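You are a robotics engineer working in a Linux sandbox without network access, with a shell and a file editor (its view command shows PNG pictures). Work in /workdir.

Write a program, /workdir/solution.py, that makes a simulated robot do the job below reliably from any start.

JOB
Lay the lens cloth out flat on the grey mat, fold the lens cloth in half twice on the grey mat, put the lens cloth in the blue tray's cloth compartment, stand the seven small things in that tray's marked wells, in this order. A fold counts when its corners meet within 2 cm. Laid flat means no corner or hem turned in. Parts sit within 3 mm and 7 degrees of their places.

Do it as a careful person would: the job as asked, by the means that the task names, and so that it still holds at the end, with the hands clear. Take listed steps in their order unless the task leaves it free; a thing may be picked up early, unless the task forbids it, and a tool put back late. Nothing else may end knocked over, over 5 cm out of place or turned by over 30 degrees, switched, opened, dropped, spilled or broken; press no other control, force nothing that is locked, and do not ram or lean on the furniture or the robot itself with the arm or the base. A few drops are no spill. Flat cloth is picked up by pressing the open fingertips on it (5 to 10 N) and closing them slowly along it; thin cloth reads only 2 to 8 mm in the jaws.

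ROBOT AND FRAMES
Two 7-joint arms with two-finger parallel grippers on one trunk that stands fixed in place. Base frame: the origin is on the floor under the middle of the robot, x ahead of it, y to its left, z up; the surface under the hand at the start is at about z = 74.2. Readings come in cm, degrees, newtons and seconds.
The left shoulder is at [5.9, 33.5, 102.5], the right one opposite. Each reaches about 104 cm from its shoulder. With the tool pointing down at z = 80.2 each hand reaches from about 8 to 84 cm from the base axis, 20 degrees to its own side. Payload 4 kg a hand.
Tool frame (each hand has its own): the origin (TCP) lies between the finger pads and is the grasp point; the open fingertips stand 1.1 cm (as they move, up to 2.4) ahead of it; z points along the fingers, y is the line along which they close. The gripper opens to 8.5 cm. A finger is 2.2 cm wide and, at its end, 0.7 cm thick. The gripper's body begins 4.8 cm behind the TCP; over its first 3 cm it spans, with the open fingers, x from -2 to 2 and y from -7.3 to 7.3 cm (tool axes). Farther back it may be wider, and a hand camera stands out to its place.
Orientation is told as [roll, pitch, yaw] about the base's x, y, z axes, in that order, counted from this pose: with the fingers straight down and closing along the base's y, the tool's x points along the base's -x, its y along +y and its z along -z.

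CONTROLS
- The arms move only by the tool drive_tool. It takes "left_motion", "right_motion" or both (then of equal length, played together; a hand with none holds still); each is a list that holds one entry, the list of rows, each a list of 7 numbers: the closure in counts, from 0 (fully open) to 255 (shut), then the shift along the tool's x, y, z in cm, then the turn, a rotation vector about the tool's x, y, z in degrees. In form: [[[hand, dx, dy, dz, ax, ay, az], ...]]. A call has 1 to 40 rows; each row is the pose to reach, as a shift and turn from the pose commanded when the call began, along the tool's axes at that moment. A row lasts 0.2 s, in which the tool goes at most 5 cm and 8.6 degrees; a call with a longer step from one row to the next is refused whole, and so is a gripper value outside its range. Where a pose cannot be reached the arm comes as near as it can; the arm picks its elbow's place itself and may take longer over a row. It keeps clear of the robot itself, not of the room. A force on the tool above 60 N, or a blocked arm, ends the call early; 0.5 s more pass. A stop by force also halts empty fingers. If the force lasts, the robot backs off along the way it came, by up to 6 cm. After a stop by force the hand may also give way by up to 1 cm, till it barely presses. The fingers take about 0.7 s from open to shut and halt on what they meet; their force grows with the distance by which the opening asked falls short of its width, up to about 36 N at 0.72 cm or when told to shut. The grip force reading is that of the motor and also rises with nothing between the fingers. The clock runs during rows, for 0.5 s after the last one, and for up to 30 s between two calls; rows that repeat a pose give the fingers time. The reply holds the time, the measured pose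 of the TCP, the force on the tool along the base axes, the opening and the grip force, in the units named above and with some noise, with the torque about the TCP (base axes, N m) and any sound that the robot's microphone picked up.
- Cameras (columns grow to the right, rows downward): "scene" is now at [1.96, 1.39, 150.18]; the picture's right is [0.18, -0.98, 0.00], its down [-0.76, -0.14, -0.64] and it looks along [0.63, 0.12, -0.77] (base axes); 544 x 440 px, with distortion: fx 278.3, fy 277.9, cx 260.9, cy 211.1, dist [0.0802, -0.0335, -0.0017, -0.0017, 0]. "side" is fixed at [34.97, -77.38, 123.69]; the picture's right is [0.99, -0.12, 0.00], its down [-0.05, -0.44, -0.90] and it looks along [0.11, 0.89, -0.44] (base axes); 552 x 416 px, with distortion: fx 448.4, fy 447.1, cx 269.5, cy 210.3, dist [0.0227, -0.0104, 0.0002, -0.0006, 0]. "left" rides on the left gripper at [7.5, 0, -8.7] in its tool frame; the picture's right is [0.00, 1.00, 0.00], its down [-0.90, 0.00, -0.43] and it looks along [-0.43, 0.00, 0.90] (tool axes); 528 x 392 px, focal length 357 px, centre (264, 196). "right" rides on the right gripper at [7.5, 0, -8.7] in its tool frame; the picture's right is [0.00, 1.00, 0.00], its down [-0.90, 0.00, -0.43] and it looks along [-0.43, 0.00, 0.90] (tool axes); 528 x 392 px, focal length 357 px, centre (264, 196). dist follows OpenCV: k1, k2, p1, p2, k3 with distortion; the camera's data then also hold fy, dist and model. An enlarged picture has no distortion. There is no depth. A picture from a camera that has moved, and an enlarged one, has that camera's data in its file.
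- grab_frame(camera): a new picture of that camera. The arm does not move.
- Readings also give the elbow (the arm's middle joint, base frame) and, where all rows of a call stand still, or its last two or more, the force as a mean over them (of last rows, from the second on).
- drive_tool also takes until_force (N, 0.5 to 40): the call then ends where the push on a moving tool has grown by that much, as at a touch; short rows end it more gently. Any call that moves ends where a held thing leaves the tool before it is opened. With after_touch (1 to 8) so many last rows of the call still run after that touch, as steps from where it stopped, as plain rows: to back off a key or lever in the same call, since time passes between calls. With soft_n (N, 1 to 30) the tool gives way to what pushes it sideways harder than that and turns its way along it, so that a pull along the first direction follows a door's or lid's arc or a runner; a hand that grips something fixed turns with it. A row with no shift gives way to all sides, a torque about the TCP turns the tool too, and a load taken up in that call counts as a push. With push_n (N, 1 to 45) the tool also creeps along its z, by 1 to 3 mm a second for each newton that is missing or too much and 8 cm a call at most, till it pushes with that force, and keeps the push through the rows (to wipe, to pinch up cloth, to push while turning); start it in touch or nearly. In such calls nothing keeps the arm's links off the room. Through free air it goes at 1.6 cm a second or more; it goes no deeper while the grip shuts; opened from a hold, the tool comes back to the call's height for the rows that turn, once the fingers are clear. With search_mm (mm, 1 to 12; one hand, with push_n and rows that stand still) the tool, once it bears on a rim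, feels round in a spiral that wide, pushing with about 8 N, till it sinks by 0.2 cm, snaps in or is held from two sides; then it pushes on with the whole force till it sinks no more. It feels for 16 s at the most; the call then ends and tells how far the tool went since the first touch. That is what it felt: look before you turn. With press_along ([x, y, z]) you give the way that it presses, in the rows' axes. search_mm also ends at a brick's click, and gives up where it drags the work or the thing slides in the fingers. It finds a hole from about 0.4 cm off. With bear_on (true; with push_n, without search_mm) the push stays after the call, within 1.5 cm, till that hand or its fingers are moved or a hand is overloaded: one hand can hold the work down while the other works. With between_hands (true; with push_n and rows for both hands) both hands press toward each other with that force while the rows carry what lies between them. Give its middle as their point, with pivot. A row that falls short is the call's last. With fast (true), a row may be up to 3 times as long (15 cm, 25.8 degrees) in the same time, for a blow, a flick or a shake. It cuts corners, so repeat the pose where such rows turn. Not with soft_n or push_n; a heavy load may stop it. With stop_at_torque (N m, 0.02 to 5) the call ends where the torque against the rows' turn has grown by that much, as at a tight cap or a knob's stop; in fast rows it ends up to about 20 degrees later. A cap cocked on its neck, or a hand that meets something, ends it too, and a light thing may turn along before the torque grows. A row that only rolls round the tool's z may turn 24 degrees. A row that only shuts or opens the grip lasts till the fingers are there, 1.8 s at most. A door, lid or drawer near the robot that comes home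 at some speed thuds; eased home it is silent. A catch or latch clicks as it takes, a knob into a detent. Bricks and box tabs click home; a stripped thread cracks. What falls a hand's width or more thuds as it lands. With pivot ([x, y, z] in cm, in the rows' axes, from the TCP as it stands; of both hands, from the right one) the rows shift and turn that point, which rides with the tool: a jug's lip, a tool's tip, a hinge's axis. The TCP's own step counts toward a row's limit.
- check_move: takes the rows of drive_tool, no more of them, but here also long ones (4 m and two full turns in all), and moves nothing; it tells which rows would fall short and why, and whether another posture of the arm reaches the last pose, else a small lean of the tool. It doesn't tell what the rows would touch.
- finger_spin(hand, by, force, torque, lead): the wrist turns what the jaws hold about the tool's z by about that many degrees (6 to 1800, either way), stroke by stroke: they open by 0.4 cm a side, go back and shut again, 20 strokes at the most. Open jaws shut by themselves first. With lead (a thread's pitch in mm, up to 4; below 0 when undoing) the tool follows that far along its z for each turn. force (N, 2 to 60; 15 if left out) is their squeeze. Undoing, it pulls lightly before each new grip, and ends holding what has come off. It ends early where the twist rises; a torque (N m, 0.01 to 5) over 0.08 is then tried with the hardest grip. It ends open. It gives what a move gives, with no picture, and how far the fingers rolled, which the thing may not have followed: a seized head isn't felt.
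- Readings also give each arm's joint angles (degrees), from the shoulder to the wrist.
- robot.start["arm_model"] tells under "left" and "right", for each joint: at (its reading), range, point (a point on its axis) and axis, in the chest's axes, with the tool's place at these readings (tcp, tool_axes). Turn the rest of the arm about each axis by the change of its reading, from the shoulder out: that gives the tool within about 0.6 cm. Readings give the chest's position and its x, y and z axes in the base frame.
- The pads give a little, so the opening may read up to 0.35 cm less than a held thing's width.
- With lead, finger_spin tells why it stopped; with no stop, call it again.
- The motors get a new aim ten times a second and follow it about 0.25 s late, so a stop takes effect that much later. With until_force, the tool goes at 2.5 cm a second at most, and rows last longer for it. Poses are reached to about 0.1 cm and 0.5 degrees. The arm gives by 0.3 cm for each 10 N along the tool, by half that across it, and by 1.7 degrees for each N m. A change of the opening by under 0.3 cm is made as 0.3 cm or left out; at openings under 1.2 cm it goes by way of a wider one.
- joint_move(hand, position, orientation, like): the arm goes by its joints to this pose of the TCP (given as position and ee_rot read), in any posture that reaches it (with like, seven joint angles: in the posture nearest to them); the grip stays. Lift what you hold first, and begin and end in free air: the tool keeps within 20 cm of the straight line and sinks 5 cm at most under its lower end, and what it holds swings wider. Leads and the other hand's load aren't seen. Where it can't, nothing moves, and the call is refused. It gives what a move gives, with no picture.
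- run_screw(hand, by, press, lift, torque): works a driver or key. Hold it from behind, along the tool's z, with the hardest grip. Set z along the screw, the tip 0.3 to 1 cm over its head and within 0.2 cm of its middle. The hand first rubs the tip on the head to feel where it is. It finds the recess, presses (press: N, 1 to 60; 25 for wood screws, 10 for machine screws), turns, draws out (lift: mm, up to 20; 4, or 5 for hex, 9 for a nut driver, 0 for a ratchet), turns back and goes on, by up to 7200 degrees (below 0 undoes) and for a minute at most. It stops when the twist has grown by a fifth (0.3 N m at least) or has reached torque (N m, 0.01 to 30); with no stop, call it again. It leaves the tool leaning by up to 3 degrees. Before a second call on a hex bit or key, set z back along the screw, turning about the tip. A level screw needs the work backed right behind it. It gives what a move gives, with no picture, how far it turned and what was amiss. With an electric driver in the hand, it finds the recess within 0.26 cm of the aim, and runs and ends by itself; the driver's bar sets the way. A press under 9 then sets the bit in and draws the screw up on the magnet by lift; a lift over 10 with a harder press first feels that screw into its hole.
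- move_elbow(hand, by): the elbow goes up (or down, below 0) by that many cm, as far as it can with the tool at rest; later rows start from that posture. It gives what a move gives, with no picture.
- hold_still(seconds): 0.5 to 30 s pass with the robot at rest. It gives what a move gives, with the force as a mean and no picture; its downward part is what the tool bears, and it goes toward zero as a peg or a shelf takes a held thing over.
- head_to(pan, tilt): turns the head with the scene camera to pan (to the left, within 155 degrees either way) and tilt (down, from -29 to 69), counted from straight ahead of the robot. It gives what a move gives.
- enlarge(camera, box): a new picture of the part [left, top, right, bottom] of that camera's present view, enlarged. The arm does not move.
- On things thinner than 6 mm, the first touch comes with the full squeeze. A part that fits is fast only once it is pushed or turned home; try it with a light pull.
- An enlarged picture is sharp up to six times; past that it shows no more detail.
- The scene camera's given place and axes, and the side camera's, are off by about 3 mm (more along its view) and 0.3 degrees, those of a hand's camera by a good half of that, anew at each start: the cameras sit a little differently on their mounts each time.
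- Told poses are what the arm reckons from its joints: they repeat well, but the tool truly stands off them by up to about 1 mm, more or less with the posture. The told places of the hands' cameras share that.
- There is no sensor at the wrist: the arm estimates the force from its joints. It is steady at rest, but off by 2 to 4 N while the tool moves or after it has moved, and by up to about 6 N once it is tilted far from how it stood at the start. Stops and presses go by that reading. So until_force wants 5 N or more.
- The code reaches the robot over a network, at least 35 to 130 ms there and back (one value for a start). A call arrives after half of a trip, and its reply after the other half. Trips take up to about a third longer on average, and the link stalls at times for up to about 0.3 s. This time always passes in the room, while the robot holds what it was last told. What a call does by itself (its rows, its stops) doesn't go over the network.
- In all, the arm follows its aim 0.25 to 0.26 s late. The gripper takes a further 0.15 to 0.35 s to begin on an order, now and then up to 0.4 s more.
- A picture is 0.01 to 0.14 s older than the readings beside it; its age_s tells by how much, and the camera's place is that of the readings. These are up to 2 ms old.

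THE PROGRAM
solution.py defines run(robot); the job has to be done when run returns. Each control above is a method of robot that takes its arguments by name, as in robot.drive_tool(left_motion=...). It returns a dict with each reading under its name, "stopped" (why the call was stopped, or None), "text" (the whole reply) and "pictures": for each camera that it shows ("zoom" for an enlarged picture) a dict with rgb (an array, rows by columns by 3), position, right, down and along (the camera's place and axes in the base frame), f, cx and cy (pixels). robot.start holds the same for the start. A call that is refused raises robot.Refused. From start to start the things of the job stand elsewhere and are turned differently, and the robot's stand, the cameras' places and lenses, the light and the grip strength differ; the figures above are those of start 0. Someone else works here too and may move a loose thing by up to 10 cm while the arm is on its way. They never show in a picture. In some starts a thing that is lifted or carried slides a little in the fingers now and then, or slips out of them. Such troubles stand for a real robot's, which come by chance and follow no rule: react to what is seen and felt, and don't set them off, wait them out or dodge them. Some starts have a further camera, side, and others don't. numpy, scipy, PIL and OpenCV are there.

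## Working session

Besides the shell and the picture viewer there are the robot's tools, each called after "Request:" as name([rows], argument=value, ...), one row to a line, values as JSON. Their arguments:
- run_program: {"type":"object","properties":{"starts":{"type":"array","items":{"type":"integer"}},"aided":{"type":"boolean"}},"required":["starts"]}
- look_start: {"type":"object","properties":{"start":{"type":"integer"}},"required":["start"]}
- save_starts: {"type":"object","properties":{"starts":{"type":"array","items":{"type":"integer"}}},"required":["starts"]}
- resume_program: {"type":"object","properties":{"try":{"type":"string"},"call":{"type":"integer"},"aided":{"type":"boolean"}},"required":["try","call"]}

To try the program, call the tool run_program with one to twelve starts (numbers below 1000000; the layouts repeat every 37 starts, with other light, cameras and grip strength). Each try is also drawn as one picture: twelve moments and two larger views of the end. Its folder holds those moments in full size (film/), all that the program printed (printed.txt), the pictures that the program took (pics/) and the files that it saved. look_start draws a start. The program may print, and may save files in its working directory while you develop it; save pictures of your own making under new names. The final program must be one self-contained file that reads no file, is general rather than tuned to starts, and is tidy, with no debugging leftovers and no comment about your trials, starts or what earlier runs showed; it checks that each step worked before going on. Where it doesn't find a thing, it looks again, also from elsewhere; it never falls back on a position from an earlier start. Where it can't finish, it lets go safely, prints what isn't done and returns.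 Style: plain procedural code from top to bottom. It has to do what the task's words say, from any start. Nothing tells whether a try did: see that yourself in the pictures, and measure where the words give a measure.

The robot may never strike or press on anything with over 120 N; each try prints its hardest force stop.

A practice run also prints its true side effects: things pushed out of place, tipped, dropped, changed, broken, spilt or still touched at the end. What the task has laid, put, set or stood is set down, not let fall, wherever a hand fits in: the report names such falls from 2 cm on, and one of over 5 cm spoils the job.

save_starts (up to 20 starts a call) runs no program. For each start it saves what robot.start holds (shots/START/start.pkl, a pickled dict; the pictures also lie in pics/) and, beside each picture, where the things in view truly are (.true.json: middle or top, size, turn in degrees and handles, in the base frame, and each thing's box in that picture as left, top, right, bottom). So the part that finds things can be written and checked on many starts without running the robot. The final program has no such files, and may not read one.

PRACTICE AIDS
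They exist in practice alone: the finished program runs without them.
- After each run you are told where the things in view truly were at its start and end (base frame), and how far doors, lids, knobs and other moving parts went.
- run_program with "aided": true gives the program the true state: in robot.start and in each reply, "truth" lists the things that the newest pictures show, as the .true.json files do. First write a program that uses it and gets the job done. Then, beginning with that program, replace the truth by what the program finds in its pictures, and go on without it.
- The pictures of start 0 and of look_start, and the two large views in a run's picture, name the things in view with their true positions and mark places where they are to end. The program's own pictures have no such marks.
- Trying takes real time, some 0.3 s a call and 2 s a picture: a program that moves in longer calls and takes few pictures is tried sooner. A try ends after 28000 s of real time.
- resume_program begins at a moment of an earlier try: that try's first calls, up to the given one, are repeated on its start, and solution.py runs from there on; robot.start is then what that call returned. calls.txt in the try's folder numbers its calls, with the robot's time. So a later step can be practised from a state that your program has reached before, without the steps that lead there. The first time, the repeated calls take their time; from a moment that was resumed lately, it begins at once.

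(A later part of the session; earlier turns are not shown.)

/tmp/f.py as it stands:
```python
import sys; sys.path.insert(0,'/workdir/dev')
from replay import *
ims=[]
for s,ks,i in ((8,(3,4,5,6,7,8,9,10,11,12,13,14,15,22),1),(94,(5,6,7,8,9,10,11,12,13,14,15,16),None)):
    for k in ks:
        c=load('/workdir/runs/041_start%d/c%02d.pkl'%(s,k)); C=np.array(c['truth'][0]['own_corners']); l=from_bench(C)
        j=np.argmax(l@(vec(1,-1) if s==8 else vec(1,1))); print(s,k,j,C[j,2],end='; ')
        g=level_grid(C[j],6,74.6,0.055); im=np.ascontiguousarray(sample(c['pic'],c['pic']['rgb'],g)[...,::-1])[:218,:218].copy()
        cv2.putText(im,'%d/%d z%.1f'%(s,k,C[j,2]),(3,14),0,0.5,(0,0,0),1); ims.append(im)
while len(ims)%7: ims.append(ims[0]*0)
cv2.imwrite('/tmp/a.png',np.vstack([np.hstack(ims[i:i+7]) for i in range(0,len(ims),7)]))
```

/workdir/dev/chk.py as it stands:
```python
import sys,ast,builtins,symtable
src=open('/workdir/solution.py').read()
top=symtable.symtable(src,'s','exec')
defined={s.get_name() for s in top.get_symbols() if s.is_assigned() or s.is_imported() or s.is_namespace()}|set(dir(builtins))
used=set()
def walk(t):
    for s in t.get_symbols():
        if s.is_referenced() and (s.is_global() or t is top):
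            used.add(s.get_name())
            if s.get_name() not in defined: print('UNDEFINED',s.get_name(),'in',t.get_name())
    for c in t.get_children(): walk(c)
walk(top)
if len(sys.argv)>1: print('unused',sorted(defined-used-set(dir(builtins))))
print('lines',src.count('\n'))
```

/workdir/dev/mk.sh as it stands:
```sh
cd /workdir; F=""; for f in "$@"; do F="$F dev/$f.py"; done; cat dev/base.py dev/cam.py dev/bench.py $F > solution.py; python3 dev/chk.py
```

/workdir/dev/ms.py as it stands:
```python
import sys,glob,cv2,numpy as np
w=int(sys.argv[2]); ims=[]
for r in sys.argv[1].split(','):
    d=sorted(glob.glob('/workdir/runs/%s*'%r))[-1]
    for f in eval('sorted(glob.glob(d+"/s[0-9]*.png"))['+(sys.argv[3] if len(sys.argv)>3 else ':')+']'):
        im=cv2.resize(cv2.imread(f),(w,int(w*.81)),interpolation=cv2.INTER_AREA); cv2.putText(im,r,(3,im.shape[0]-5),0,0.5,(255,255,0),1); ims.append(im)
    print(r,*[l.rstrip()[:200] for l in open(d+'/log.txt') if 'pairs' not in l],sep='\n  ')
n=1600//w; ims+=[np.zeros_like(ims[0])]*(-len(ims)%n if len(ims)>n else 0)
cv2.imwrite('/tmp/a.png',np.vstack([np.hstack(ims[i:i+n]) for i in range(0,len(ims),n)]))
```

```bash
cd /workdir; sh dev/mk.sh see things cloth fold main dbg dcloth dfold e48
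```

```text
lines 1851
```

Request:
resume_program(try="066_start40", call=124, aided=true)

```text
start 40: the program ran to its end; ended at 436 s after 93 calls; force stops 0; side effects: none; picture: runs/070_start40/film.png
truly, at the start (base frame, cm): lens cloth middle [67.0, 28.2, 75.9], its own corners [[61.4, 36.9, 74.1], [68.5, 30.5, 74.1], [72.9, 15.4, 74.1], [63.7, 25.0, 76.2]], 20% lying open; grey mat top [51.5, -5.5, 74.2], turned -90.0 degrees; blue tray's cloth compartment top [44.8, -37.5, 74.4], turned -90.0 degrees; air blower middle [49.9, 32.1, 79.2], turned -85.0 degrees; lens fluid bottle middle [42.6, 27.9, 78.6], turned -23.0 degrees; swab tube middle [37.2, 18.6, 78.5], turned -102.0 degrees; pen torch middle [35.2, 23.0, 78.1], turned -118.0 degrees; lens brush middle [44.2, 23.0, 78.4], turned -74.0 degrees; cover glass box middle [48.1, 17.1, 76.5], turned -14.0 degrees; cover glass box middle [37.0, 38.6, 76.5], turned 97.0 degrees
truly, at the end (base frame, cm): lens cloth middle [44.6, -38.5, 74.9], its own corners [[37.4, -31.9, 74.5], [37.5, -32.0, 74.6], [36.8, -32.0, 74.6], [37.9, -31.9, 74.7]], 24% lying open; grey mat top [51.5, -5.5, 74.2], turned -90.0 degrees; blue tray's cloth compartment top [44.8, -37.5, 74.4], turned -90.0 degrees; air blower middle [49.9, 32.1, 79.2], turned -85.0 degrees; lens fluid bottle middle [42.6, 27.9, 78.6], turned -23.0 degrees; swab tube middle [37.2, 18.6, 78.5], turned -102.0 degrees; pen torch middle [35.2, 23.0, 78.1], turned -118.0 degrees; lens brush middle [44.2, 23.0, 78.4], turned -74.0 degrees; cover glass box middle [48.1, 17.1, 76.5], turned -14.0 degrees; cover glass box middle [37.0, 38.6, 76.5], turned 97.0 degrees; lens care tray middle [50.0, -37.5, 75.7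], turned -90.0 degrees
```

```bash
cd /workdir; cat runs/070_start40/log.txt | cut -c1-260; python3 dev/ms.py 070_start40 320
```

```text
   settle right
#8 t=270 rt=10 see 1 share 0.49 size [14.93 30.23] gaps [0.64 0.84 0.18 0.55] 0.48 [[-13.1, -14.3], [-13.3, -13.4], [-13.0, 16.1], [-13.4, 15.4]]
#8 t=270 rt=10 FOLD1 [14.9 30.2] [-13.3 -13.4] [[0.0,0.0,0.0],[0.2,-0.9,0.0],[0.3,29.5,0.0],[-0.1,28.8,0.0]] P 0.9 0.8 XY 30.4 3D 30.4 top 76.7
#12 t=275 rt=16   corner l top [-13.3  15.4] tips [[0.6, 0.6], [0.1, -0.1]] [-13.3 -13.4] [[0.0,0.0,0.0],[0.2,-0.9,0.0],[0.3,29.5,0.0],[-0.1,28.8,0.0]] P 0.9 0.8 XY 30.4 3D 30.4 top 76.7
   stroke [-11.2  13.3] [0.6 0.6] z 74.22
#20 t=287 rt=34   corner l top [-12.7  16. ] tips [[0.0, 0.1]] [-13.3 -13.3] [[0.0,0.0,0.0],[-0.1,-0.5,0.1],[0.3,29.4,0.0],[0.5,29.3,0.1]] P 0.5 0.2 XY 29.9 3D 29.9 top 76.8
#24 t=291 rt=40   corner r top [-13.5 -13.8] tips [[0.0, -0.0]] [-13.3 -13.3] [[0.0,0.0,0.0],[-0.1,-0.5,0.1],[0.3,29.4,0.0],[0.5,29.3,0.1]] P 0.5 0.2 XY 29.9 3D 29.9 top 76.8
#27 t=295 rt=46 see 2 share 0.49 size [14.94 29.91] gaps [0.5  0.59 0.15 0.46] 0.49 [[-13.4, -13.8], [-13.3, -13.3], [-13.0, 16.1], [-12.8, 16.0]]
#27 t=295 rt=46 SQUARED [14.9 29.9] [-13.3 -13.3] [[0.0,0.0,0.0],[-0.1,-0.5,0.1],[0.3,29.4,0.0],[0.5,29.3,0.1]] P 0.5 0.2 XY 29.9 3D 29.9 top 76.8
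   hems right [0.27 0.6 ]
   hems right [1.17 1.56]
   shut r w 0.32 pitch 22 l w 0.32 pitch 18
#43 t=327 rt=120   shut [-13.1 -10.3] [[0.0,0.0,0.0],[0.2,-0.3,0.0],[0.0,23.3,0.0],[1.5,23.2,0.1]] P 0.4 1.5 XY 23.6 3D 23.6 top 78.2
#46 t=330 rt=139   hung w [0.32, 0.32] [-12.7   0.1] [[0.0,0.0,3.5],[0.2,-0.3,3.5],[-0.4,0.4,3.5],[0.9,1.7,3.5]] P 0.4 1.8 XY 2.1 3D 2.1 top 92.5
#53 t=351 rt=209 see 3 share 0.25 size [16.  14.8] gaps [1.   0.28 0.82 0.4 ] 0.27 [[-12.6, 7.2], [-12.5, 7.3], [-13.1, 7.5], [-11.6, 7.7]]
#53 t=351 rt=209 FOLD2 [16.  14.8] [-12.5   7.3] [[0.0,0.0,0.0],[-0.1,-0.1,0.0],[-0.6,0.2,0.1],[0.9,0.4,0.2]] P 0.1 1.5 XY 1.5 3D 1.5 top 76.9
#60 t=362 rt=222   corner r top [-11.5   7.5] tips [[-1.4, 0.0]] [-12.5   7.3] [[0.0,0.0,0.0],[-0.1,-0.1,0.0],[-0.6,0.2,0.1],[0.9,0.4,0.2]] P 0.1 1.5 XY 1.5 3D 1.5 top 76.9
      goal [-13.    7.5] SPREAD 1.45
   stroke [-9.8  5.7] [-1.6  0. ] z 74.36
#68 t=380 rt=250   corner r top [-13.    7.5] tips [[-0.2, 0.0]] [-12.5   7.3] [[0.0,0.0,0.0],[-0.1,-0.1,0.0],[-0.9,0.2,0.0],[-0.5,0.2,0.2]] P 0.1 0.4 XY 0.9 3D 0.9 top 77.3
      goal [-13.    7.5] SPREAD 0.28
#68 t=380 rt=250 ALIGNED mat True [-12.5   7.3] [[0.0,0.0,0.0],[-0.1,-0.1,0.0],[-0.9,0.2,0.0],[-0.5,0.2,0.2]] P 0.1 0.4 XY 0.9 3D 0.9 top 77.3
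   scoop w 0.44
   settle right
#85 t=419 rt=362 see 4 share 0.24 size [15.6 14.8] gaps [0.45 0.8  1.34 0.45] 0.24 [[-14.1, -26.4], [-14.0, -26.5], [-14.7, -26.5], [-13.6, -26.4]]
#85 t=419 rt=362 TRAY [15.6 14.8] [-14.  -26.5] [[0.0,0.0,0.3],[-0.1,0.1,0.2],[-0.7,0.0,0.3],[0.4,0.1,0.4]] P 0.1 1.1 XY 1.1 3D 1.1 top 77.4
#92 t=428 rt=375   corner r top [-13.7 -26.4] tips [[-1.0, -0.0]] [-14.  -26.5] [[0.0,0.0,0.3],[-0.1,0.1,0.2],[-0.7,0.0,0.3],[0.4,0.1,0.4]] P 0.1 1.1 XY 1.1 3D 1.1 top 77.4
      goal [-14.7 -26.4] SPREAD 0.97
#92 t=428 rt=375 ALIGNED tray True [-14.  -26.5] [[0.0,0.0,0.3],[-0.1,0.1,0.2],[-0.7,0.0,0.3],[0.4,0.1,0.4]] P 0.1 1.1 XY 1.1 3D 1.1 top 77.4
#92 t=428 rt=375 RESULT True [-14.  -26.5] [[0.0,0.0,0.3],[-0.1,0.1,0.2],[-0.7,0.0,0.3],[0.4,0.1,0.4]] P 0.1 1.1 XY 1.1 3D 1.1 top 77.4
070_start40
     settle right
  #8 t=270 rt=10 see 1 share 0.49 size [14.93 30.23] gaps [0.64 0.84 0.18 0.55] 0.48 [[-13.1, -14.3], [-13.3, -13.4], [-13.0, 16.1], [-13.4, 15.4]]
  #8 t=270 rt=10 FOLD1 [14.9 30.2] [-13.3 -13.4] [[0.0,0.0,0.0],[0.2,-0.9,0.0],[0.3,29.5,0.0],[-0.1,28.8,0.0]] P 0.9 0.8 XY 30.4 3D 30.4 top 76.7
  #12 t=275 rt=16   corner l top [-13.3  15.4] tips [[0.6, 0.6], [0.1, -0.1]] [-13.3 -13.4] [[0.0,0.0,0.0],[0.2,-0.9,0.0],[0.3,29.5,0.0],[-0.1,28.8,0.0]] P 0.9 0.8 XY 30.4 3D 30.4 top 76.7
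     stroke [-11.2  13.3] [0.6 0.6] z 74.22
  #20 t=287 rt=34   corner l top [-12.7  16. ] tips [[0.0, 0.1]] [-13.3 -13.3] [[0.0,0.0,0.0],[-0.1,-0.5,0.1],[0.3,29.4,0.0],[0.5,29.3,0.1]] P 0.5 0.2 XY 29.9 3D 29.9 top 76.8
  #24 t=291 rt=40   corner r top [-13.5 -13.8] tips [[0.0, -0.0]] [-13.3 -13.3] [[0.0,0.0,0.0],[-0.1,-0.5,0.1],[0.3,29.4,0.0],[0.5,29.3,0.1]] P 0.5 0.2 XY 29.9 3D 29.9 top 76.8
  #27 t=295 rt=46 see 2 share 0.49 size [14.94 29.91] gaps [0.5  0.59 0.15 0.46] 0.49 [[-13.4, -13.8], [-13.3, -13.3], [-13.0, 16.1], [-12.8, 16.0]]
  #27 t=295 rt=46 SQUARED [14.9 29.9] [-13.3 -13.3] [[0.0,0.0,0.0],[-0.1,-0.5,0.1],[0.3,29.4,0.0],[0.5,29.3,0.1]] P 0.5 0.2 XY 29.9 3D 29.9 top 76.8
     hems right [0.27 0.6 ]
     hems right [1.17 1.56]
     shut r w 0.32 pitch 22 l w 0.32 pitch 18
  #43 t=327 rt=120   shut [-13.1 -10.3] [[0.0,0.0,0.0],[0.2,-0.3,0.0],[0.0,23.3,0.0],[1.5,23.2,0.1]] P 0.4 1.5 XY 23.6 3D 23.6 top 78.2
  #46 t=330 rt=139   hung w [0.32, 0.32] [-12.7   0.1] [[0.0,0.0,3.5],[0.2,-0.3,3.5],[-0.4,0.4,3.5],[0.9,1.7,3.5]] P 0.4 1.8 XY 2.1 3D 2.1 top 92.5
  #53 t=351 rt=209 see 3 share 0.25 size [16.  14.8] gaps [1.   0.28 0.82 0.4 ] 0.27 [[-12.6, 7.2], [-12.5, 7.3], [-13.1, 7.5], [-11.6, 7.7]]
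  #53 t=351 rt=209 FOLD2 [16.  14.8] [-12.5   7.3] [[0.0,0.0,0.0],[-0.1,-0.1,0.0],[-0.6,0.2,0.1],[0.9,0.4,0.2]] P 0.1 1.5 XY 1.5 3D 1.5 top 76.9
  #60 t=362 rt=222   corner r top [-11.5   7.5] tips [[-1.4, 0.0]] [-12.5   7.3] [[0.0,0.0,0.0],[-0.1,-0.1,0.0],[-0.6,0.2,0.1],[0.9,0.4,0.2]] P 0.1 1.5 XY 1.5 3D 1.5 top 76.9
        goal [-13.    7.5] SPREAD 1.45
     stroke [-9.8  5.7] [-1.6  0. ] z 74.36
  #68 t=380 rt=250   corner r top [-13.    7.5] tips [[-0.2, 0.0]] [-12.5   7.3] [[0.0,0.0,0.0],[-0.1,-0.1,0.0],[-0.9,0.2,0.0],[-0.5,0.2,0.2]] P 0.1 0.4 XY 0.9 3D 0.9 top 77.3
        goal [-13.    7.5] SPREAD 0.28
  #68 t=380 rt=250 ALIGNED mat True [-12.5   7.3] [[0.0,0.0,0.0],[-0.1,-0.1,0.0],[-0.9,0.2,0.0],[-0.5,0.2,0.2]] P 0.1 0.4 XY 0.9 3D 0.9 top 77.3
     scoop w 0.44
     settle right
  #85 t=419 rt=362 see 4 share 0.24 size [15.6 14.8] gaps [0.45 0.8  1.34 0.45] 0.24 [[-14.1, -26.4], [-14.0, -26.5], [-14.7, -26.5], [-13.6, -26.4]]
  #85 t=419 rt=362 TRAY [15.6 14.8] [-14.  -26.5] [[0.0,0.0,0.3],[-0.1,0.1,0.2],[-0.7,0.0,0.3],[0.4,0.1,0.4]] P 0.1 1.1 XY 1.1 3D 1.1 top 77.4
  #92 t=428 rt=375   corner r top [-13.7 -26.4] tips [[-1.0, -0.0]] [-14.  -26.5] [[0.0,0.0,0.3],[-0.1,0.1,0.2],[-0.7,0.0,0.3],[0.4,0.1,0.4]] P 0.1 1.1 XY 1.1 3D 1.1 top 77.4
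        goal [-14.7 -26.4] SPREAD 0.97
  #92 t=428 rt=375 ALIGNED tray True [-14.  -26.5] [[0.0,0.0,0.3],[-0.1,0.1,0.2],[-0.7,0.0,0.3],[0.4,0.1,0.4]] P 0.1 1.1 XY 1.1 3D 1.1 top 77.4
  #92 t=428 rt=375 RESULT True [-14.  -26.5] [[0.0,0.0,0.3],[-0.1,0.1,0.2],[-0.7,0.0,0.3],[0.4,0.1,0.4]] P 0.1 1.1 XY 1.1 3D 1.1 top 77.4
```

View /tmp/a.png

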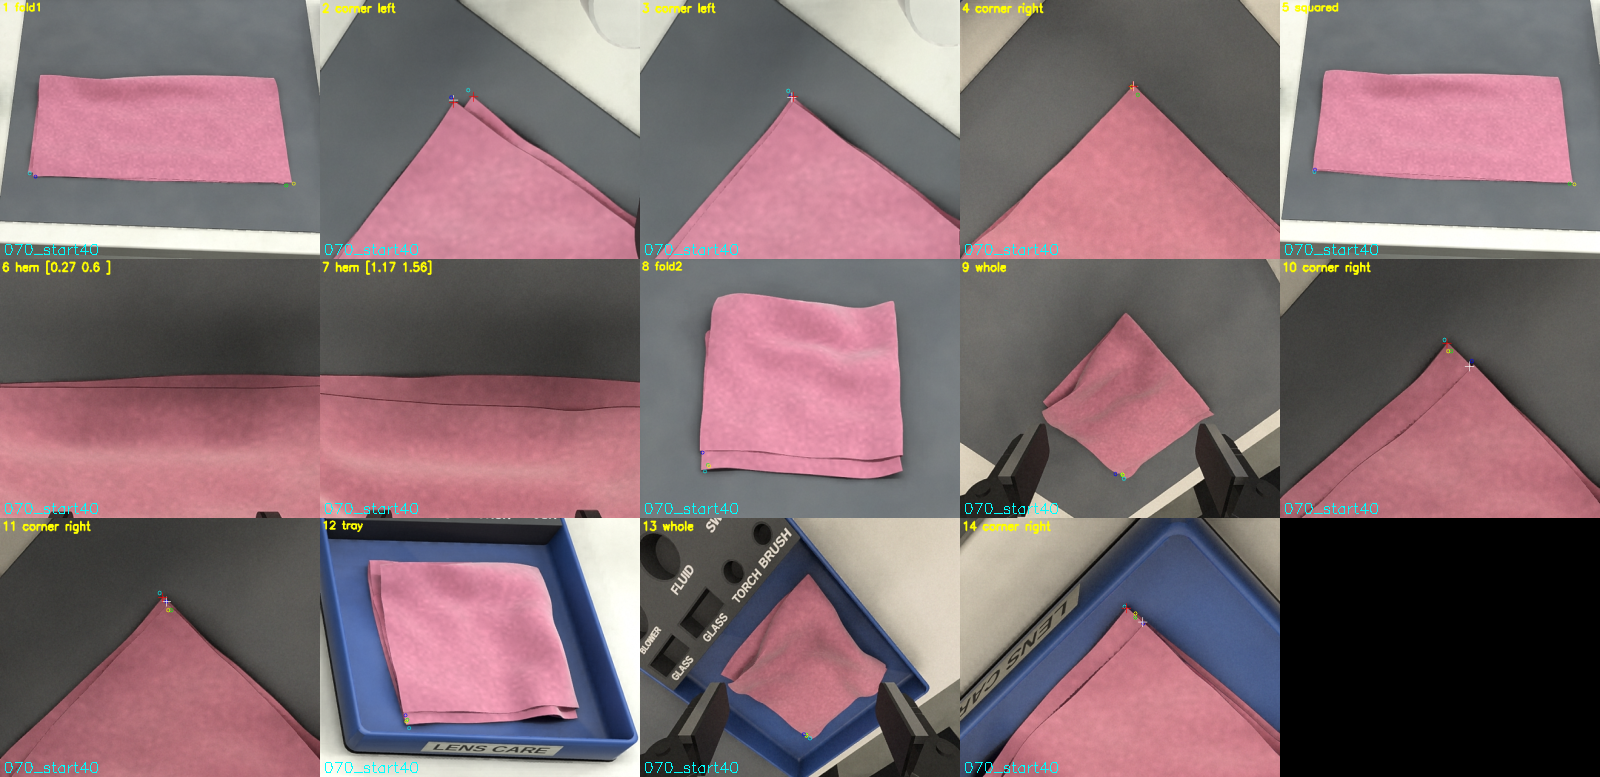

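```bash
cd /workdir; sh dev/mk.sh see things cloth fold main dbg dcloth dfold dthings b2
```

```text
lines 1877
```

Request:
run_program(starts=[384,385,386,387,388,389,390,391,392,393,394,395], aided=true)

```text
start 384: the program ran to its end; ended at 1160 s after 516 calls; force stops 0; side effects: none; picture: runs/071_start384/film.png
truly, at the start (base frame, cm): lens cloth middle [58.3, 24.3, 76.0], its own corners [[58.4, 31.6, 74.1], [59.7, 23.4, 74.2], [58.2, 11.1, 74.1], [53.9, 23.4, 75.5]], 19% lying open; grey mat top [46.5, -10.5, 74.2], turned -90.0 degrees; blue tray's cloth compartment top [39.8, -42.5, 74.4], turned -90.0 degrees; air blower middle [43.3, 22.5, 79.2], turned -104.0 degrees; lens fluid bottle middle [43.7, 13.1, 78.6], turned 36.0 degrees; swab tube middle [28.9, 25.9, 78.5], turned 34.0 degrees; pen torch middle [32.6, 13.2, 78.1], turned -50.0 degrees; lens brush middle [37.4, 14.8, 78.4], turned -92.0 degrees; cover glass box middle [31.4, 41.9, 76.5], turned -167.0 degrees; cover glass box middle [34.1, 30.5, 76.5], turned 76.0 degrees; lens care tray middle [45.0, -42.5, 75.7], turned -90.0 degrees
truly, at the end (base frame, cm): lens cloth middle [39.2, -42.7, 75.1], its own corners [[32.7, -35.7, 74.5], [32.2, -35.9, 74.7], [32.4, -35.3, 74.7], [32.9, -36.3, 74.6]], 23% lying open; grey mat top [46.5, -10.5, 74.2], turned -90.0 degrees; blue tray's cloth compartment top [39.8, -42.5, 74.4], turned -90.0 degrees; air blower middle [57.2, -36.0, 80.0], turned -150.0 degrees; lens fluid bottle middle [57.3, -42.9, 79.4], turned -99.0 degrees; swab tube middle [57.3, -49.3, 79.3], turned -130.0 degrees; pen torch middle [52.0, -46.5, 78.9], turned 160.0 degrees; lens brush middle [52.1, -50.4, 79.2], turned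 164.0 degrees; cover glass box middle [52.0, -35.7, 77.3], turned -90.0 degrees; cover glass box middle [52.1, -41.5, 77.3], turned 90.0 degrees; lens care tray middle [45.0, -42.5, 75.7], turned -90.0 degrees

start 385: the program ran to its end; ended at 1071 s after 476 calls; force stops 0; side effects: none; picture: runs/071_start385/film.png
truly, at the start (base frame, cm): lens cloth middle [63.9, 35.3, 76.1], its own corners [[61.2, 45.4, 74.1], [63.4, 36.3, 74.1], [67.4, 22.4, 74.3], [60.7, 32.5, 75.5]], 19% lying open; grey mat top [51.5, 4.5, 74.2], turned -90.0 degrees; blue tray's cloth compartment top [44.8, -27.5, 74.4], turned -90.0 degrees; air blower middle [39.4, 35.0, 79.2], turned -58.0 degrees; lens fluid bottle middle [40.0, 50.5, 78.6], turned 107.0 degrees; swab tube middle [49.1, 53.1, 78.5], turned -72.0 degrees; pen torch middle [46.1, 35.2, 78.1], turned -96.0 degrees; lens brush middle [45.5, 29.1, 78.4], turned -76.0 degrees; cover glass box middle [43.0, 41.5, 76.5], turned 19.0 degrees; cover glass box middle [52.4, 58.3, 76.5], turned 8.0 degrees; lens care tray middle [50.0, -27.5, 75.7], turned -90.0 degrees
truly, at the end (base frame, cm): lens cloth middle [44.7, -26.8, 75.3], its own corners [[39.6, -19.3, 74.5], [39.3, -20.8, 74.5], [37.6, -19.3, 74.9], [38.7, -19.1, 74.7]], 24% lying open; grey mat top [51.5, 4.5, 74.2], turned -90.0 degrees; blue tray's cloth compartment top [44.3, -27.2, 74.4], turned -90.0 degrees; air blower middle [61.9, -20.8, 80.0], turned -119.0 degrees; lens fluid bottle middle [61.8, -27.7, 79.4], turned -29.0 degrees; swab tube middle [61.7, -34.1, 79.3], turned 136.0 degrees; pen torch middle [56.6, -31.3, 78.9], turned 113.0 degrees; lens brush middle [56.5, -35.2, 79.2], turned 134.0 degrees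; cover glass box middle [56.5, -26.2, 77.3], turned 90.0 degrees; cover glass box middle [56.7, -20.4, 77.3], turned -90.0 degrees; lens care tray middle [49.5, -27.2, 75.7], turned -90.0 degrees

start 386: the program ran to its end; ended at 1632 s after 742 calls; force stops 0; side effects: none; picture: runs/071_start386/film.png
truly, at the start (base frame, cm): lens cloth middle [51.0, 35.7, 76.0], its own corners [[49.6, 45.0, 74.1], [53.1, 37.8, 74.1], [55.9, 21.9, 74.3], [46.9, 39.2, 76.9]], 20% lying open; grey mat top [41.5, 4.5, 74.2], turned -90.0 degrees; blue tray's cloth compartment top [34.8, -27.5, 74.4], turned -90.0 degrees; air blower middle [48.4, 51.1, 79.2], turned 44.0 degrees; lens fluid bottle middle [29.2, 53.1, 78.6], turned 93.0 degrees; swab tube middle [24.3, 27.1, 78.5], turned -132.0 degrees; pen torch middle [26.0, 33.2, 78.1], turned -105.0 degrees; lens brush middle [35.5, 29.7, 78.4], turned -60.0 degrees; cover glass box middle [30.4, 38.9, 76.5], turned 121.0 degrees; cover glass box middle [39.3, 31.5, 76.5], turned -83.0 degrees; bench bin middle [80.0, 61.0, 78.2], turned -93.0 degrees; lens care tray middle [40.0, -27.5, 75.7], turned -90.0 degrees
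truly, at the end (base frame, cm): lens cloth middle [34.7, -26.7, 74.9], its own corners [[27.7, -19.3, 74.7], [28.3, -20.2, 74.5], [27.4, -20.3, 75.2], [27.6, -19.4, 75.2]], 25% lying open; grey mat top [41.5, 4.5, 74.2], turned -90.0 degrees; blue tray's cloth compartment top [34.8, -27.5, 74.4], turned -90.0 degrees; air blower middle [52.3, -21.0, 80.0], turned -168.0 degrees; lens fluid bottle middle [52.3, -27.9, 79.4], turned -152.0 degrees; swab tube middle [52.2, -34.2, 79.3], turned 138.0 degrees; pen torch middle [47.1, -31.4, 78.9], turned 19.0 degrees; lens brush middle [47.0, -35.3, 79.2], turned -113.0 degrees; cover glass box middle [47.0, -20.7, 77.3], turned 89.0 degrees; cover glass box middle [47.1, -26.6, 77.3], turned -90.0 degrees; lens care tray middle [40.0, -27.5, 75.7], turned -90.0 degrees

start 387: the program ran to its end; ended at 1040 s after 455 calls; force stops 1, the hardest at 71 N; side effects: none; picture: runs/071_start387/film.png
truly, at the start (base frame, cm): lens cloth middle [52.5, 32.0, 76.2], its own corners [[48.0, 39.3, 74.1], [52.5, 32.2, 74.1], [61.1, 21.1, 74.3], [47.6, 27.8, 74.1]], 21% lying open; grey mat top [41.5, 4.5, 74.2], turned -90.0 degrees; blue tray's cloth compartment top [34.8, -27.5, 74.4], turned -90.0 degrees; air blower middle [30.4, 43.9, 79.2], turned 24.0 degrees; lens fluid bottle middle [36.1, 31.9, 78.6], turned 145.0 degrees; swab tube middle [24.5, 24.7, 78.5], turned 94.0 degrees; pen torch middle [25.5, 29.1, 78.1], turned -85.0 degrees; lens brush middle [36.3, 26.7, 78.4], turned -115.0 degrees; cover glass box middle [24.9, 55.5, 76.5], turned -109.0 degrees; cover glass box middle [29.8, 36.8, 76.5], turned -20.0 degrees; lens care tray middle [40.0, -27.5, 75.7], turned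 -90.0 degrees
truly, at the end (base frame, cm): lens cloth middle [35.3, 4.5, 74.5], its own corners [[49.7, -10.4, 74.6], [49.5, 19.1, 74.3], [21.4, 18.5, 74.9], [23.3, -8.9, 74.3]], 90% lying open; grey mat top [41.5, 4.5, 74.2], turned -90.0 degrees; blue tray's cloth compartment top [34.8, -27.5, 74.4], turned -90.0 degrees; air blower middle [30.4, 43.9, 79.2], turned 24.0 degrees; lens fluid bottle middle [36.1, 31.9, 78.6], turned 145.0 degrees; swab tube middle [14.7, 12.4, 5.8], turned 4.0 degrees; pen torch middle [25.5, 29.1, 78.1], turned -85.0 degrees; lens brush middle [39.8, 29.9, 74.7], turned -28.0 degrees; cover glass box middle [24.9, 55.5, 76.5], turned -109.0 degrees; cover glass box middle [29.8, 36.8, 76.5], turned -20.0 degrees; lens care tray middle [40.0, -27.5, 75.7], turned -90.0 degrees

start 388: the program ran to its end; ended at 1174 s after 543 calls; force stops 0; side effects: none; picture: runs/071_start388/film.png
truly, at the start (base frame, cm): lens cloth middle [50.8, 23.6, 75.7], its own corners [[48.3, 31.5, 74.1], [53.7, 23.8, 74.1], [58.2, 12.5, 74.1], [43.3, 13.5, 74.1]], 26% lying open; grey mat top [41.5, -10.5, 74.2], turned -90.0 degrees; blue tray's cloth compartment top [34.8, -42.5, 74.4], turned -90.0 degrees; air blower middle [39.3, 38.4, 79.2], turned -82.0 degrees; lens fluid bottle middle [32.7, 25.8, 78.6], turned -125.0 degrees; swab tube middle [35.0, 20.2, 78.5], turned 80.0 degrees; pen torch middle [26.4, 13.6, 78.1], turned -102.0 degrees; lens brush middle [33.2, 14.1, 78.4], turned -63.0 degrees; cover glass box middle [25.6, 24.9, 76.5], turned -62.0 degrees; cover glass box middle [28.5, 36.3, 76.5], turned 37.0 degrees; lens care tray middle [40.0, -42.5, 75.7], turned -90.0 degrees; bench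 bin middle [80.0, 46.0, 78.2], turned -93.0 degrees
truly, at the end (base frame, cm): lens cloth middle [38.1, -9.4, 74.5], its own corners [[23.4, -24.6, 74.8], [52.8, -22.9, 74.3], [51.2, 4.6, 74.3], [24.2, 4.5, 74.3]], 94% lying open; grey mat top [41.5, -10.5, 74.2], turned -90.0 degrees; blue tray's cloth compartment top [34.8, -42.5, 74.4], turned -90.0 degrees; air blower middle [39.3, 38.4, 79.2], turned -82.0 degrees; lens fluid bottle middle [32.7, 25.8, 78.6], turned -125.0 degrees; swab tube middle [35.0, 20.2, 78.5], turned 80.0 degrees; pen torch middle [26.4, 13.6, 78.1], turned -102.0 degrees; lens brush middle [33.2, 14.1, 78.4], turned -63.0 degrees; cover glass box middle [25.6, 24.9, 76.5], turned -62.0 degrees; cover glass box middle [28.5, 36.3, 76.5], turned 37.0 degrees; lens care tray middle [40.0, -42.5, 75.7], turned -90.0 degrees

start 389: the program ran to its end; ended at 1227 s after 551 calls; force stops 0; side effects: none; picture: runs/071_start389/film.png
truly, at the start (base frame, cm): lens cloth middle [51.2, 36.5, 75.6], its own corners [[50.8, 44.6, 74.5], [52.4, 35.6, 74.1], [54.7, 23.0, 74.3], [46.1, 35.7, 74.8]], 22% lying open; grey mat top [41.5, 4.5, 74.2], turned -90.0 degrees; blue tray's cloth compartment top [34.8, -27.5, 74.4], turned -90.0 degrees; air blower middle [38.4, 49.7, 79.2], turned 24.0 degrees; lens fluid bottle middle [39.1, 29.7, 78.6], turned -88.0 degrees; swab tube middle [27.2, 46.3, 78.5], turned 102.0 degrees; pen torch middle [25.3, 29.7, 78.1], turned -115.0 degrees; lens brush middle [30.8, 28.8, 78.4], turned -80.0 degrees; cover glass box middle [28.6, 35.2, 76.5], turned -137.0 degrees; cover glass box middle [35.6, 42.8, 76.5], turned 78.0 degrees
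truly, at the end (base frame, cm): lens cloth middle [35.2, -27.1, 75.3], its own corners [[28.7, -21.3, 74.5], [28.6, -19.6, 74.5], [28.1, -20.8, 74.9], [29.1, -22.0, 74.5]], 24% lying open; grey mat top [41.5, 4.5, 74.2], turned -90.0 degrees; blue tray's cloth compartment top [34.8, -27.5, 74.4], turned -90.0 degrees; air blower middle [52.2, -21.0, 80.0], turned -23.0 degrees; lens fluid bottle middle [52.1, -27.9, 79.4], turned 137.0 degrees; swab tube middle [52.3, -34.4, 79.3], turned -49.0 degrees; pen torch middle [47.1, -31.6, 78.9], turned 94.0 degrees; lens brush middle [47.0, -35.5, 79.2], turned 176.0 degrees; cover glass box middle [47.1, -20.7, 77.3], turned 90.0 degrees; cover glass box middle [47.0, -26.5, 77.3], turned -90.0 degrees; lens care tray middle [40.0, -27.5, 75.7], turned -90.0 degrees

start 390: the program ran to its end; ended at 1095 s after 503 calls; force stops 0; side effects: none; picture: runs/071_start390/film.png
truly, at the start (base frame, cm): lens cloth middle [68.3, 29.1, 75.4], its own corners [[69.2, 37.8, 74.1], [71.5, 31.1, 74.1], [73.3, 15.1, 74.1], [61.5, 28.8, 74.1]], 26% lying open; grey mat top [56.5, -5.5, 74.2], turned -90.0 degrees; blue tray's cloth compartment top [49.8, -37.5, 74.4], turned -90.0 degrees; air blower middle [55.3, 45.1, 79.2], turned 89.0 degrees; lens fluid bottle middle [50.7, 30.9, 78.6], turned 178.0 degrees; swab tube middle [50.7, 18.3, 78.5], turned -124.0 degrees; pen torch middle [46.4, 24.1, 78.1], turned -87.0 degrees; lens brush middle [37.6, 19.1, 78.4], turned -90.0 degrees; cover glass box middle [51.7, 25.6, 76.5], turned 21.0 degrees; cover glass box middle [43.1, 31.8, 76.5], turned 26.0 degrees
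truly, at the end (base frame, cm): lens cloth middle [57.0, -5.9, 74.3], its own corners [[71.2, -19.9, 75.3], [71.6, 8.8, 74.3], [42.2, 9.0, 74.4], [43.8, -19.2, 74.3]], 99% lying open; grey mat top [56.5, -5.5, 74.2], turned -90.0 degrees; blue tray's cloth compartment top [49.8, -37.5, 74.4], turned -90.0 degrees; air blower middle [55.3, 45.1, 79.2], turned 89.0 degrees; lens fluid bottle middle [50.7, 30.9, 78.6], turned 178.0 degrees; swab tube middle [50.7, 18.3, 78.5], turned -124.0 degrees; pen torch middle [46.4, 24.1, 78.1], turned -87.0 degrees; lens brush middle [37.6, 19.1, 78.4], turned -90.0 degrees; cover glass box middle [51.7, 25.6, 76.5], turned 21.0 degrees; cover glass box middle [43.1, 31.8, 76.5], turned 26.0 degrees; lens care tray middle [55.0, -37.5, 75.7], turned -90.0 degrees

start 391: the program ran to its end; ended at 1342 s after 594 calls; force stops 0; side effects: none; picture: runs/071_start391/film.png
truly, at the start (base frame, cm): lens cloth middle [57.5, 40.1, 76.1], its own corners [[55.2, 48.7, 74.1], [58.1, 39.6, 74.1], [63.0, 27.4, 74.3], [54.3, 38.7, 75.8]], 20% lying open; grey mat top [46.5, 9.5, 74.2], turned -90.0 degrees; blue tray's cloth compartment top [39.8, -22.5, 74.4], turned -90.0 degrees; air blower middle [43.9, 50.8, 79.2], turned -101.0 degrees; lens fluid bottle middle [36.6, 44.8, 78.6], turned 74.0 degrees; swab tube middle [40.3, 33.2, 78.5], turned 78.0 degrees; pen torch middle [30.9, 36.6, 78.1], turned -81.0 degrees; lens brush middle [31.0, 33.0, 78.4], turned -66.0 degrees; cover glass box middle [40.1, 38.5, 76.5], turned 157.0 degrees; cover glass box middle [36.2, 61.1, 76.5], turned 124.0 degrees; lens care tray middle [45.0, -22.5, 75.7], turned -90.0 degrees
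truly, at the end (base frame, cm): lens cloth middle [39.7, -23.1, 75.5], its own corners [[32.7, -17.1, 74.5], [32.7, -17.5, 75.2], [32.4, -17.3, 75.5], [33.6, -16.8, 74.9]], 21% lying open; grey mat top [46.5, 9.5, 74.2], turned -90.0 degrees; blue tray's cloth compartment top [39.8, -22.5, 74.4], turned -90.0 degrees; air blower middle [57.2, -15.9, 80.0], turned -146.0 degrees; lens fluid bottle middle [57.2, -22.9, 79.4], turned -61.0 degrees; swab tube middle [57.2, -29.3, 79.3], turned -57.0 degrees; pen torch middle [52.0, -26.4, 78.9], turned 128.0 degrees; lens brush middle [52.1, -30.4, 79.2], turned -81.0 degrees; cover glass box middle [52.0, -21.5, 77.3], turned 90.0 degrees; cover glass box middle [52.0, -15.7, 77.3], turned -90.0 degrees; lens care tray middle [45.0, -22.5, 75.7], turned -90.0 degrees

start 392: the program ran to its end; ended at 1067 s after 490 calls; force stops 0; side effects: none; picture: runs/071_start392/film.png
truly, at the start (base frame, cm): lens cloth middle [52.3, 25.0, 75.7], its own corners [[49.9, 33.1, 74.1], [54.0, 23.9, 74.1], [60.8, 14.2, 74.1], [47.4, 21.5, 74.1]], 22% lying open; grey mat top [41.5, -10.5, 74.2], turned -90.0 degrees; blue tray's cloth compartment top [34.8, -42.5, 74.4], turned -90.0 degrees; air blower middle [39.9, 25.4, 79.2], turned 159.0 degrees; lens fluid bottle middle [33.0, 18.7, 78.6], turned -142.0 degrees; swab tube middle [23.8, 12.0, 78.5], turned 29.0 degrees; pen torch middle [38.5, 17.8, 78.1], turned -82.0 degrees; lens brush middle [31.7, 11.8, 78.4], turned -71.0 degrees; cover glass box middle [40.0, 13.0, 76.5], turned 172.0 degrees; cover glass box middle [30.7, 32.3, 76.5], turned -91.0 degrees; bench bin middle [80.0, 46.0, 78.2], turned -93.0 degrees; lens care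 tray middle [40.0, -42.5, 75.7], turned -90.0 degrees
truly, at the end (base frame, cm): lens cloth middle [44.9, -8.0, 74.5], its own corners [[37.9, 6.4, 74.4], [38.3, 6.8, 74.3], [38.5, -22.8, 74.3], [38.3, -22.6, 74.3]], 49% lying open; grey mat top [41.5, -10.5, 74.2], turned -90.0 degrees; blue tray's cloth compartment top [34.8, -42.5, 74.4], turned -90.0 degrees; air blower middle [39.9, 25.4, 79.2], turned 159.0 degrees; lens fluid bottle middle [33.0, 18.7, 78.6], turned -142.0 degrees; swab tube middle [23.8, 12.0, 78.5], turned 29.0 degrees; pen torch middle [38.5, 17.8, 78.1], turned -82.0 degrees; lens brush middle [31.7, 11.8, 78.4], turned -71.0 degrees; cover glass box middle [40.0, 13.0, 76.5], turned 172.0 degrees; cover glass box middle [30.7, 32.3, 76.5], turned -91.0 degrees; lens care tray middle [40.0, -42.5, 75.7], turned -90.0 degrees

start 393: the program ran to its end; ended at 1510 s after 697 calls; force stops 0; side effects: none; picture: runs/071_start393/film.png
truly, at the start (base frame, cm): lens cloth middle [59.7, 35.6, 76.4], its own corners [[53.7, 43.4, 74.1], [59.2, 36.0, 74.1], [67.1, 24.9, 74.1], [55.7, 33.8, 74.1]], 18% lying open; grey mat top [46.5, 4.5, 74.2], turned -90.0 degrees; blue tray's cloth compartment top [39.8, -27.5, 74.4], turned -90.0 degrees; air blower middle [43.5, 40.1, 79.2], turned -72.0 degrees; lens fluid bottle middle [41.7, 30.6, 78.6], turned -109.0 degrees; swab tube middle [36.0, 41.8, 78.5], turned 100.0 degrees; pen torch middle [28.2, 32.4, 78.1], turned -92.0 degrees; lens brush middle [30.2, 27.8, 78.4], turned -114.0 degrees; cover glass box middle [29.8, 47.8, 76.5], turned 65.0 degrees; cover glass box middle [33.6, 33.6, 76.5], turned -5.0 degrees; lens care tray middle [45.0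, -27.5, 75.7], turned -90.0 degrees; bench bin middle [85.0, 61.0, 78.2], turned -93.0 degrees
truly, at the end (base frame, cm): lens cloth middle [39.4, -28.7, 75.5], its own corners [[32.1, -22.4, 74.9], [33.4, -24.6, 74.5], [32.0, -22.9, 74.5], [32.2, -22.4, 74.8]], 21% lying open; grey mat top [46.5, 4.5, 74.2], turned -90.0 degrees; blue tray's cloth compartment top [39.8, -27.5, 74.4], turned -90.0 degrees; air blower middle [57.2, -21.0, 80.0], turned -98.0 degrees; lens fluid bottle middle [57.3, -27.9, 79.4], turned 115.0 degrees; swab tube middle [57.2, -34.3, 79.3], turned -49.0 degrees; pen torch middle [43.5, -1.5, 78.3], turned 178.0 degrees; lens brush middle [51.9, -35.4, 79.2], turned -159.0 degrees; cover glass box middle [52.0, -20.7, 77.3], turned 90.0 degrees; cover glass box middle [52.1, -26.6, 77.3], turned -90.0 degrees; lens care tray middle [45.0, -27.5, 75.7], turned -90.0 degrees

start 394: the program ran to its end; ended at 1498 s after 650 calls; force stops 0; side effects: none; picture: runs/071_start394/film.png
truly, at the start (base frame, cm): lens cloth middle [66.5, 31.4, 75.8], its own corners [[61.6, 40.8, 74.1], [66.8, 33.6, 74.1], [69.4, 18.3, 74.1], [62.0, 28.1, 74.1]], 20% lying open; grey mat top [56.5, -5.5, 74.2], turned -90.0 degrees; blue tray's cloth compartment top [49.8, -37.5, 74.4], turned -90.0 degrees; air blower middle [51.4, 24.6, 79.2], turned -166.0 degrees; lens fluid bottle middle [53.7, 35.6, 78.6], turned 89.0 degrees; swab tube middle [36.8, 18.5, 78.5], turned -137.0 degrees; pen torch middle [42.2, 20.0, 78.1], turned -122.0 degrees; lens brush middle [49.3, 19.3, 78.4], turned -74.0 degrees; cover glass box middle [41.1, 40.6, 76.5], turned -69.0 degrees; cover glass box middle [41.8, 31.2, 76.5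], turned 54.0 degrees
truly, at the end (base frame, cm): lens cloth middle [49.7, -37.7, 75.1], its own corners [[42.7, -31.0, 75.0], [42.5, -32.1, 74.5], [42.7, -31.3, 75.2], [42.9, -30.7, 75.0]], 24% lying open; grey mat top [56.5, -5.5, 74.2], turned -90.0 degrees; blue tray's cloth compartment top [49.8, -37.5, 74.4], turned -90.0 degrees; air blower middle [67.2, -31.0, 80.0], turned 118.0 degrees; lens fluid bottle middle [67.3, -37.9, 79.4], turned -53.0 degrees; swab tube middle [67.2, -44.3, 79.3], turned 68.0 degrees; pen torch middle [42.2, 20.0, 78.1], turned -122.0 degrees; lens brush middle [47.6, 0.4, 78.6], turned -164.0 degrees; cover glass box middle [62.0, -36.5, 77.3], turned 90.0 degrees; cover glass box middle [62.0, -30.7, 77.3], turned -90.0 degrees; lens care tray middle [55.0, -37.5, 75.7], turned -90.0 degrees

start 395: the program ran to its end; ended at 1075 s after 485 calls; force stops 0; side effects: none; picture: runs/071_start395/film.png
truly, at the start (base frame, cm): lens cloth middle [60.7, 15.3, 76.0], its own corners [[62.5, 23.4, 74.1], [63.7, 14.7, 74.2], [60.8, 2.0, 74.5], [56.1, 14.7, 75.5]], 20% lying open; grey mat top [56.5, -10.5, 74.2], turned -90.0 degrees; blue tray's cloth compartment top [49.8, -42.5, 74.4], turned -90.0 degrees; air blower middle [48.5, 41.2, 79.2], turned 126.0 degrees; lens fluid bottle middle [38.8, 27.5, 78.6], turned -116.0 degrees; swab tube middle [49.9, 26.5, 78.5], turned 141.0 degrees; pen torch middle [40.5, 12.7, 78.1], turned -64.0 degrees; lens brush middle [50.7, 12.3, 78.4], turned -74.0 degrees; cover glass box middle [51.6, 18.4, 76.5], turned -65.0 degrees; cover glass box middle [48.7, 33.5, 76.5], turned -75.0 degrees
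truly, at the end (base frame, cm): lens cloth middle [53.6, -9.0, 74.4], its own corners [[39.0, -21.8, 74.4], [40.7, 5.4, 75.5], [65.9, 3.7, 75.3], [67.4, -24.8, 74.9]], 88% lying open; grey mat top [56.5, -10.5, 74.2], turned -90.0 degrees; blue tray's cloth compartment top [49.8, -42.5, 74.4], turned -90.0 degrees; air blower middle [48.5, 41.2, 79.2], turned 126.0 degrees; lens fluid bottle middle [38.8, 27.5, 78.6], turned -116.0 degrees; swab tube middle [49.9, 26.5, 78.5], turned 141.0 degrees; pen torch middle [40.5, 12.7, 78.1], turned -64.0 degrees; lens brush middle [50.7, 12.3, 78.4], turned -74.0 degrees; cover glass box middle [51.6, 18.4, 76.5], turned -65.0 degrees; cover glass box middle [48.7, 33.5, 76.5], turned -75.0 degrees; lens care tray middle [55.0, -42.5, 75.7], turned -90.0 degrees
```

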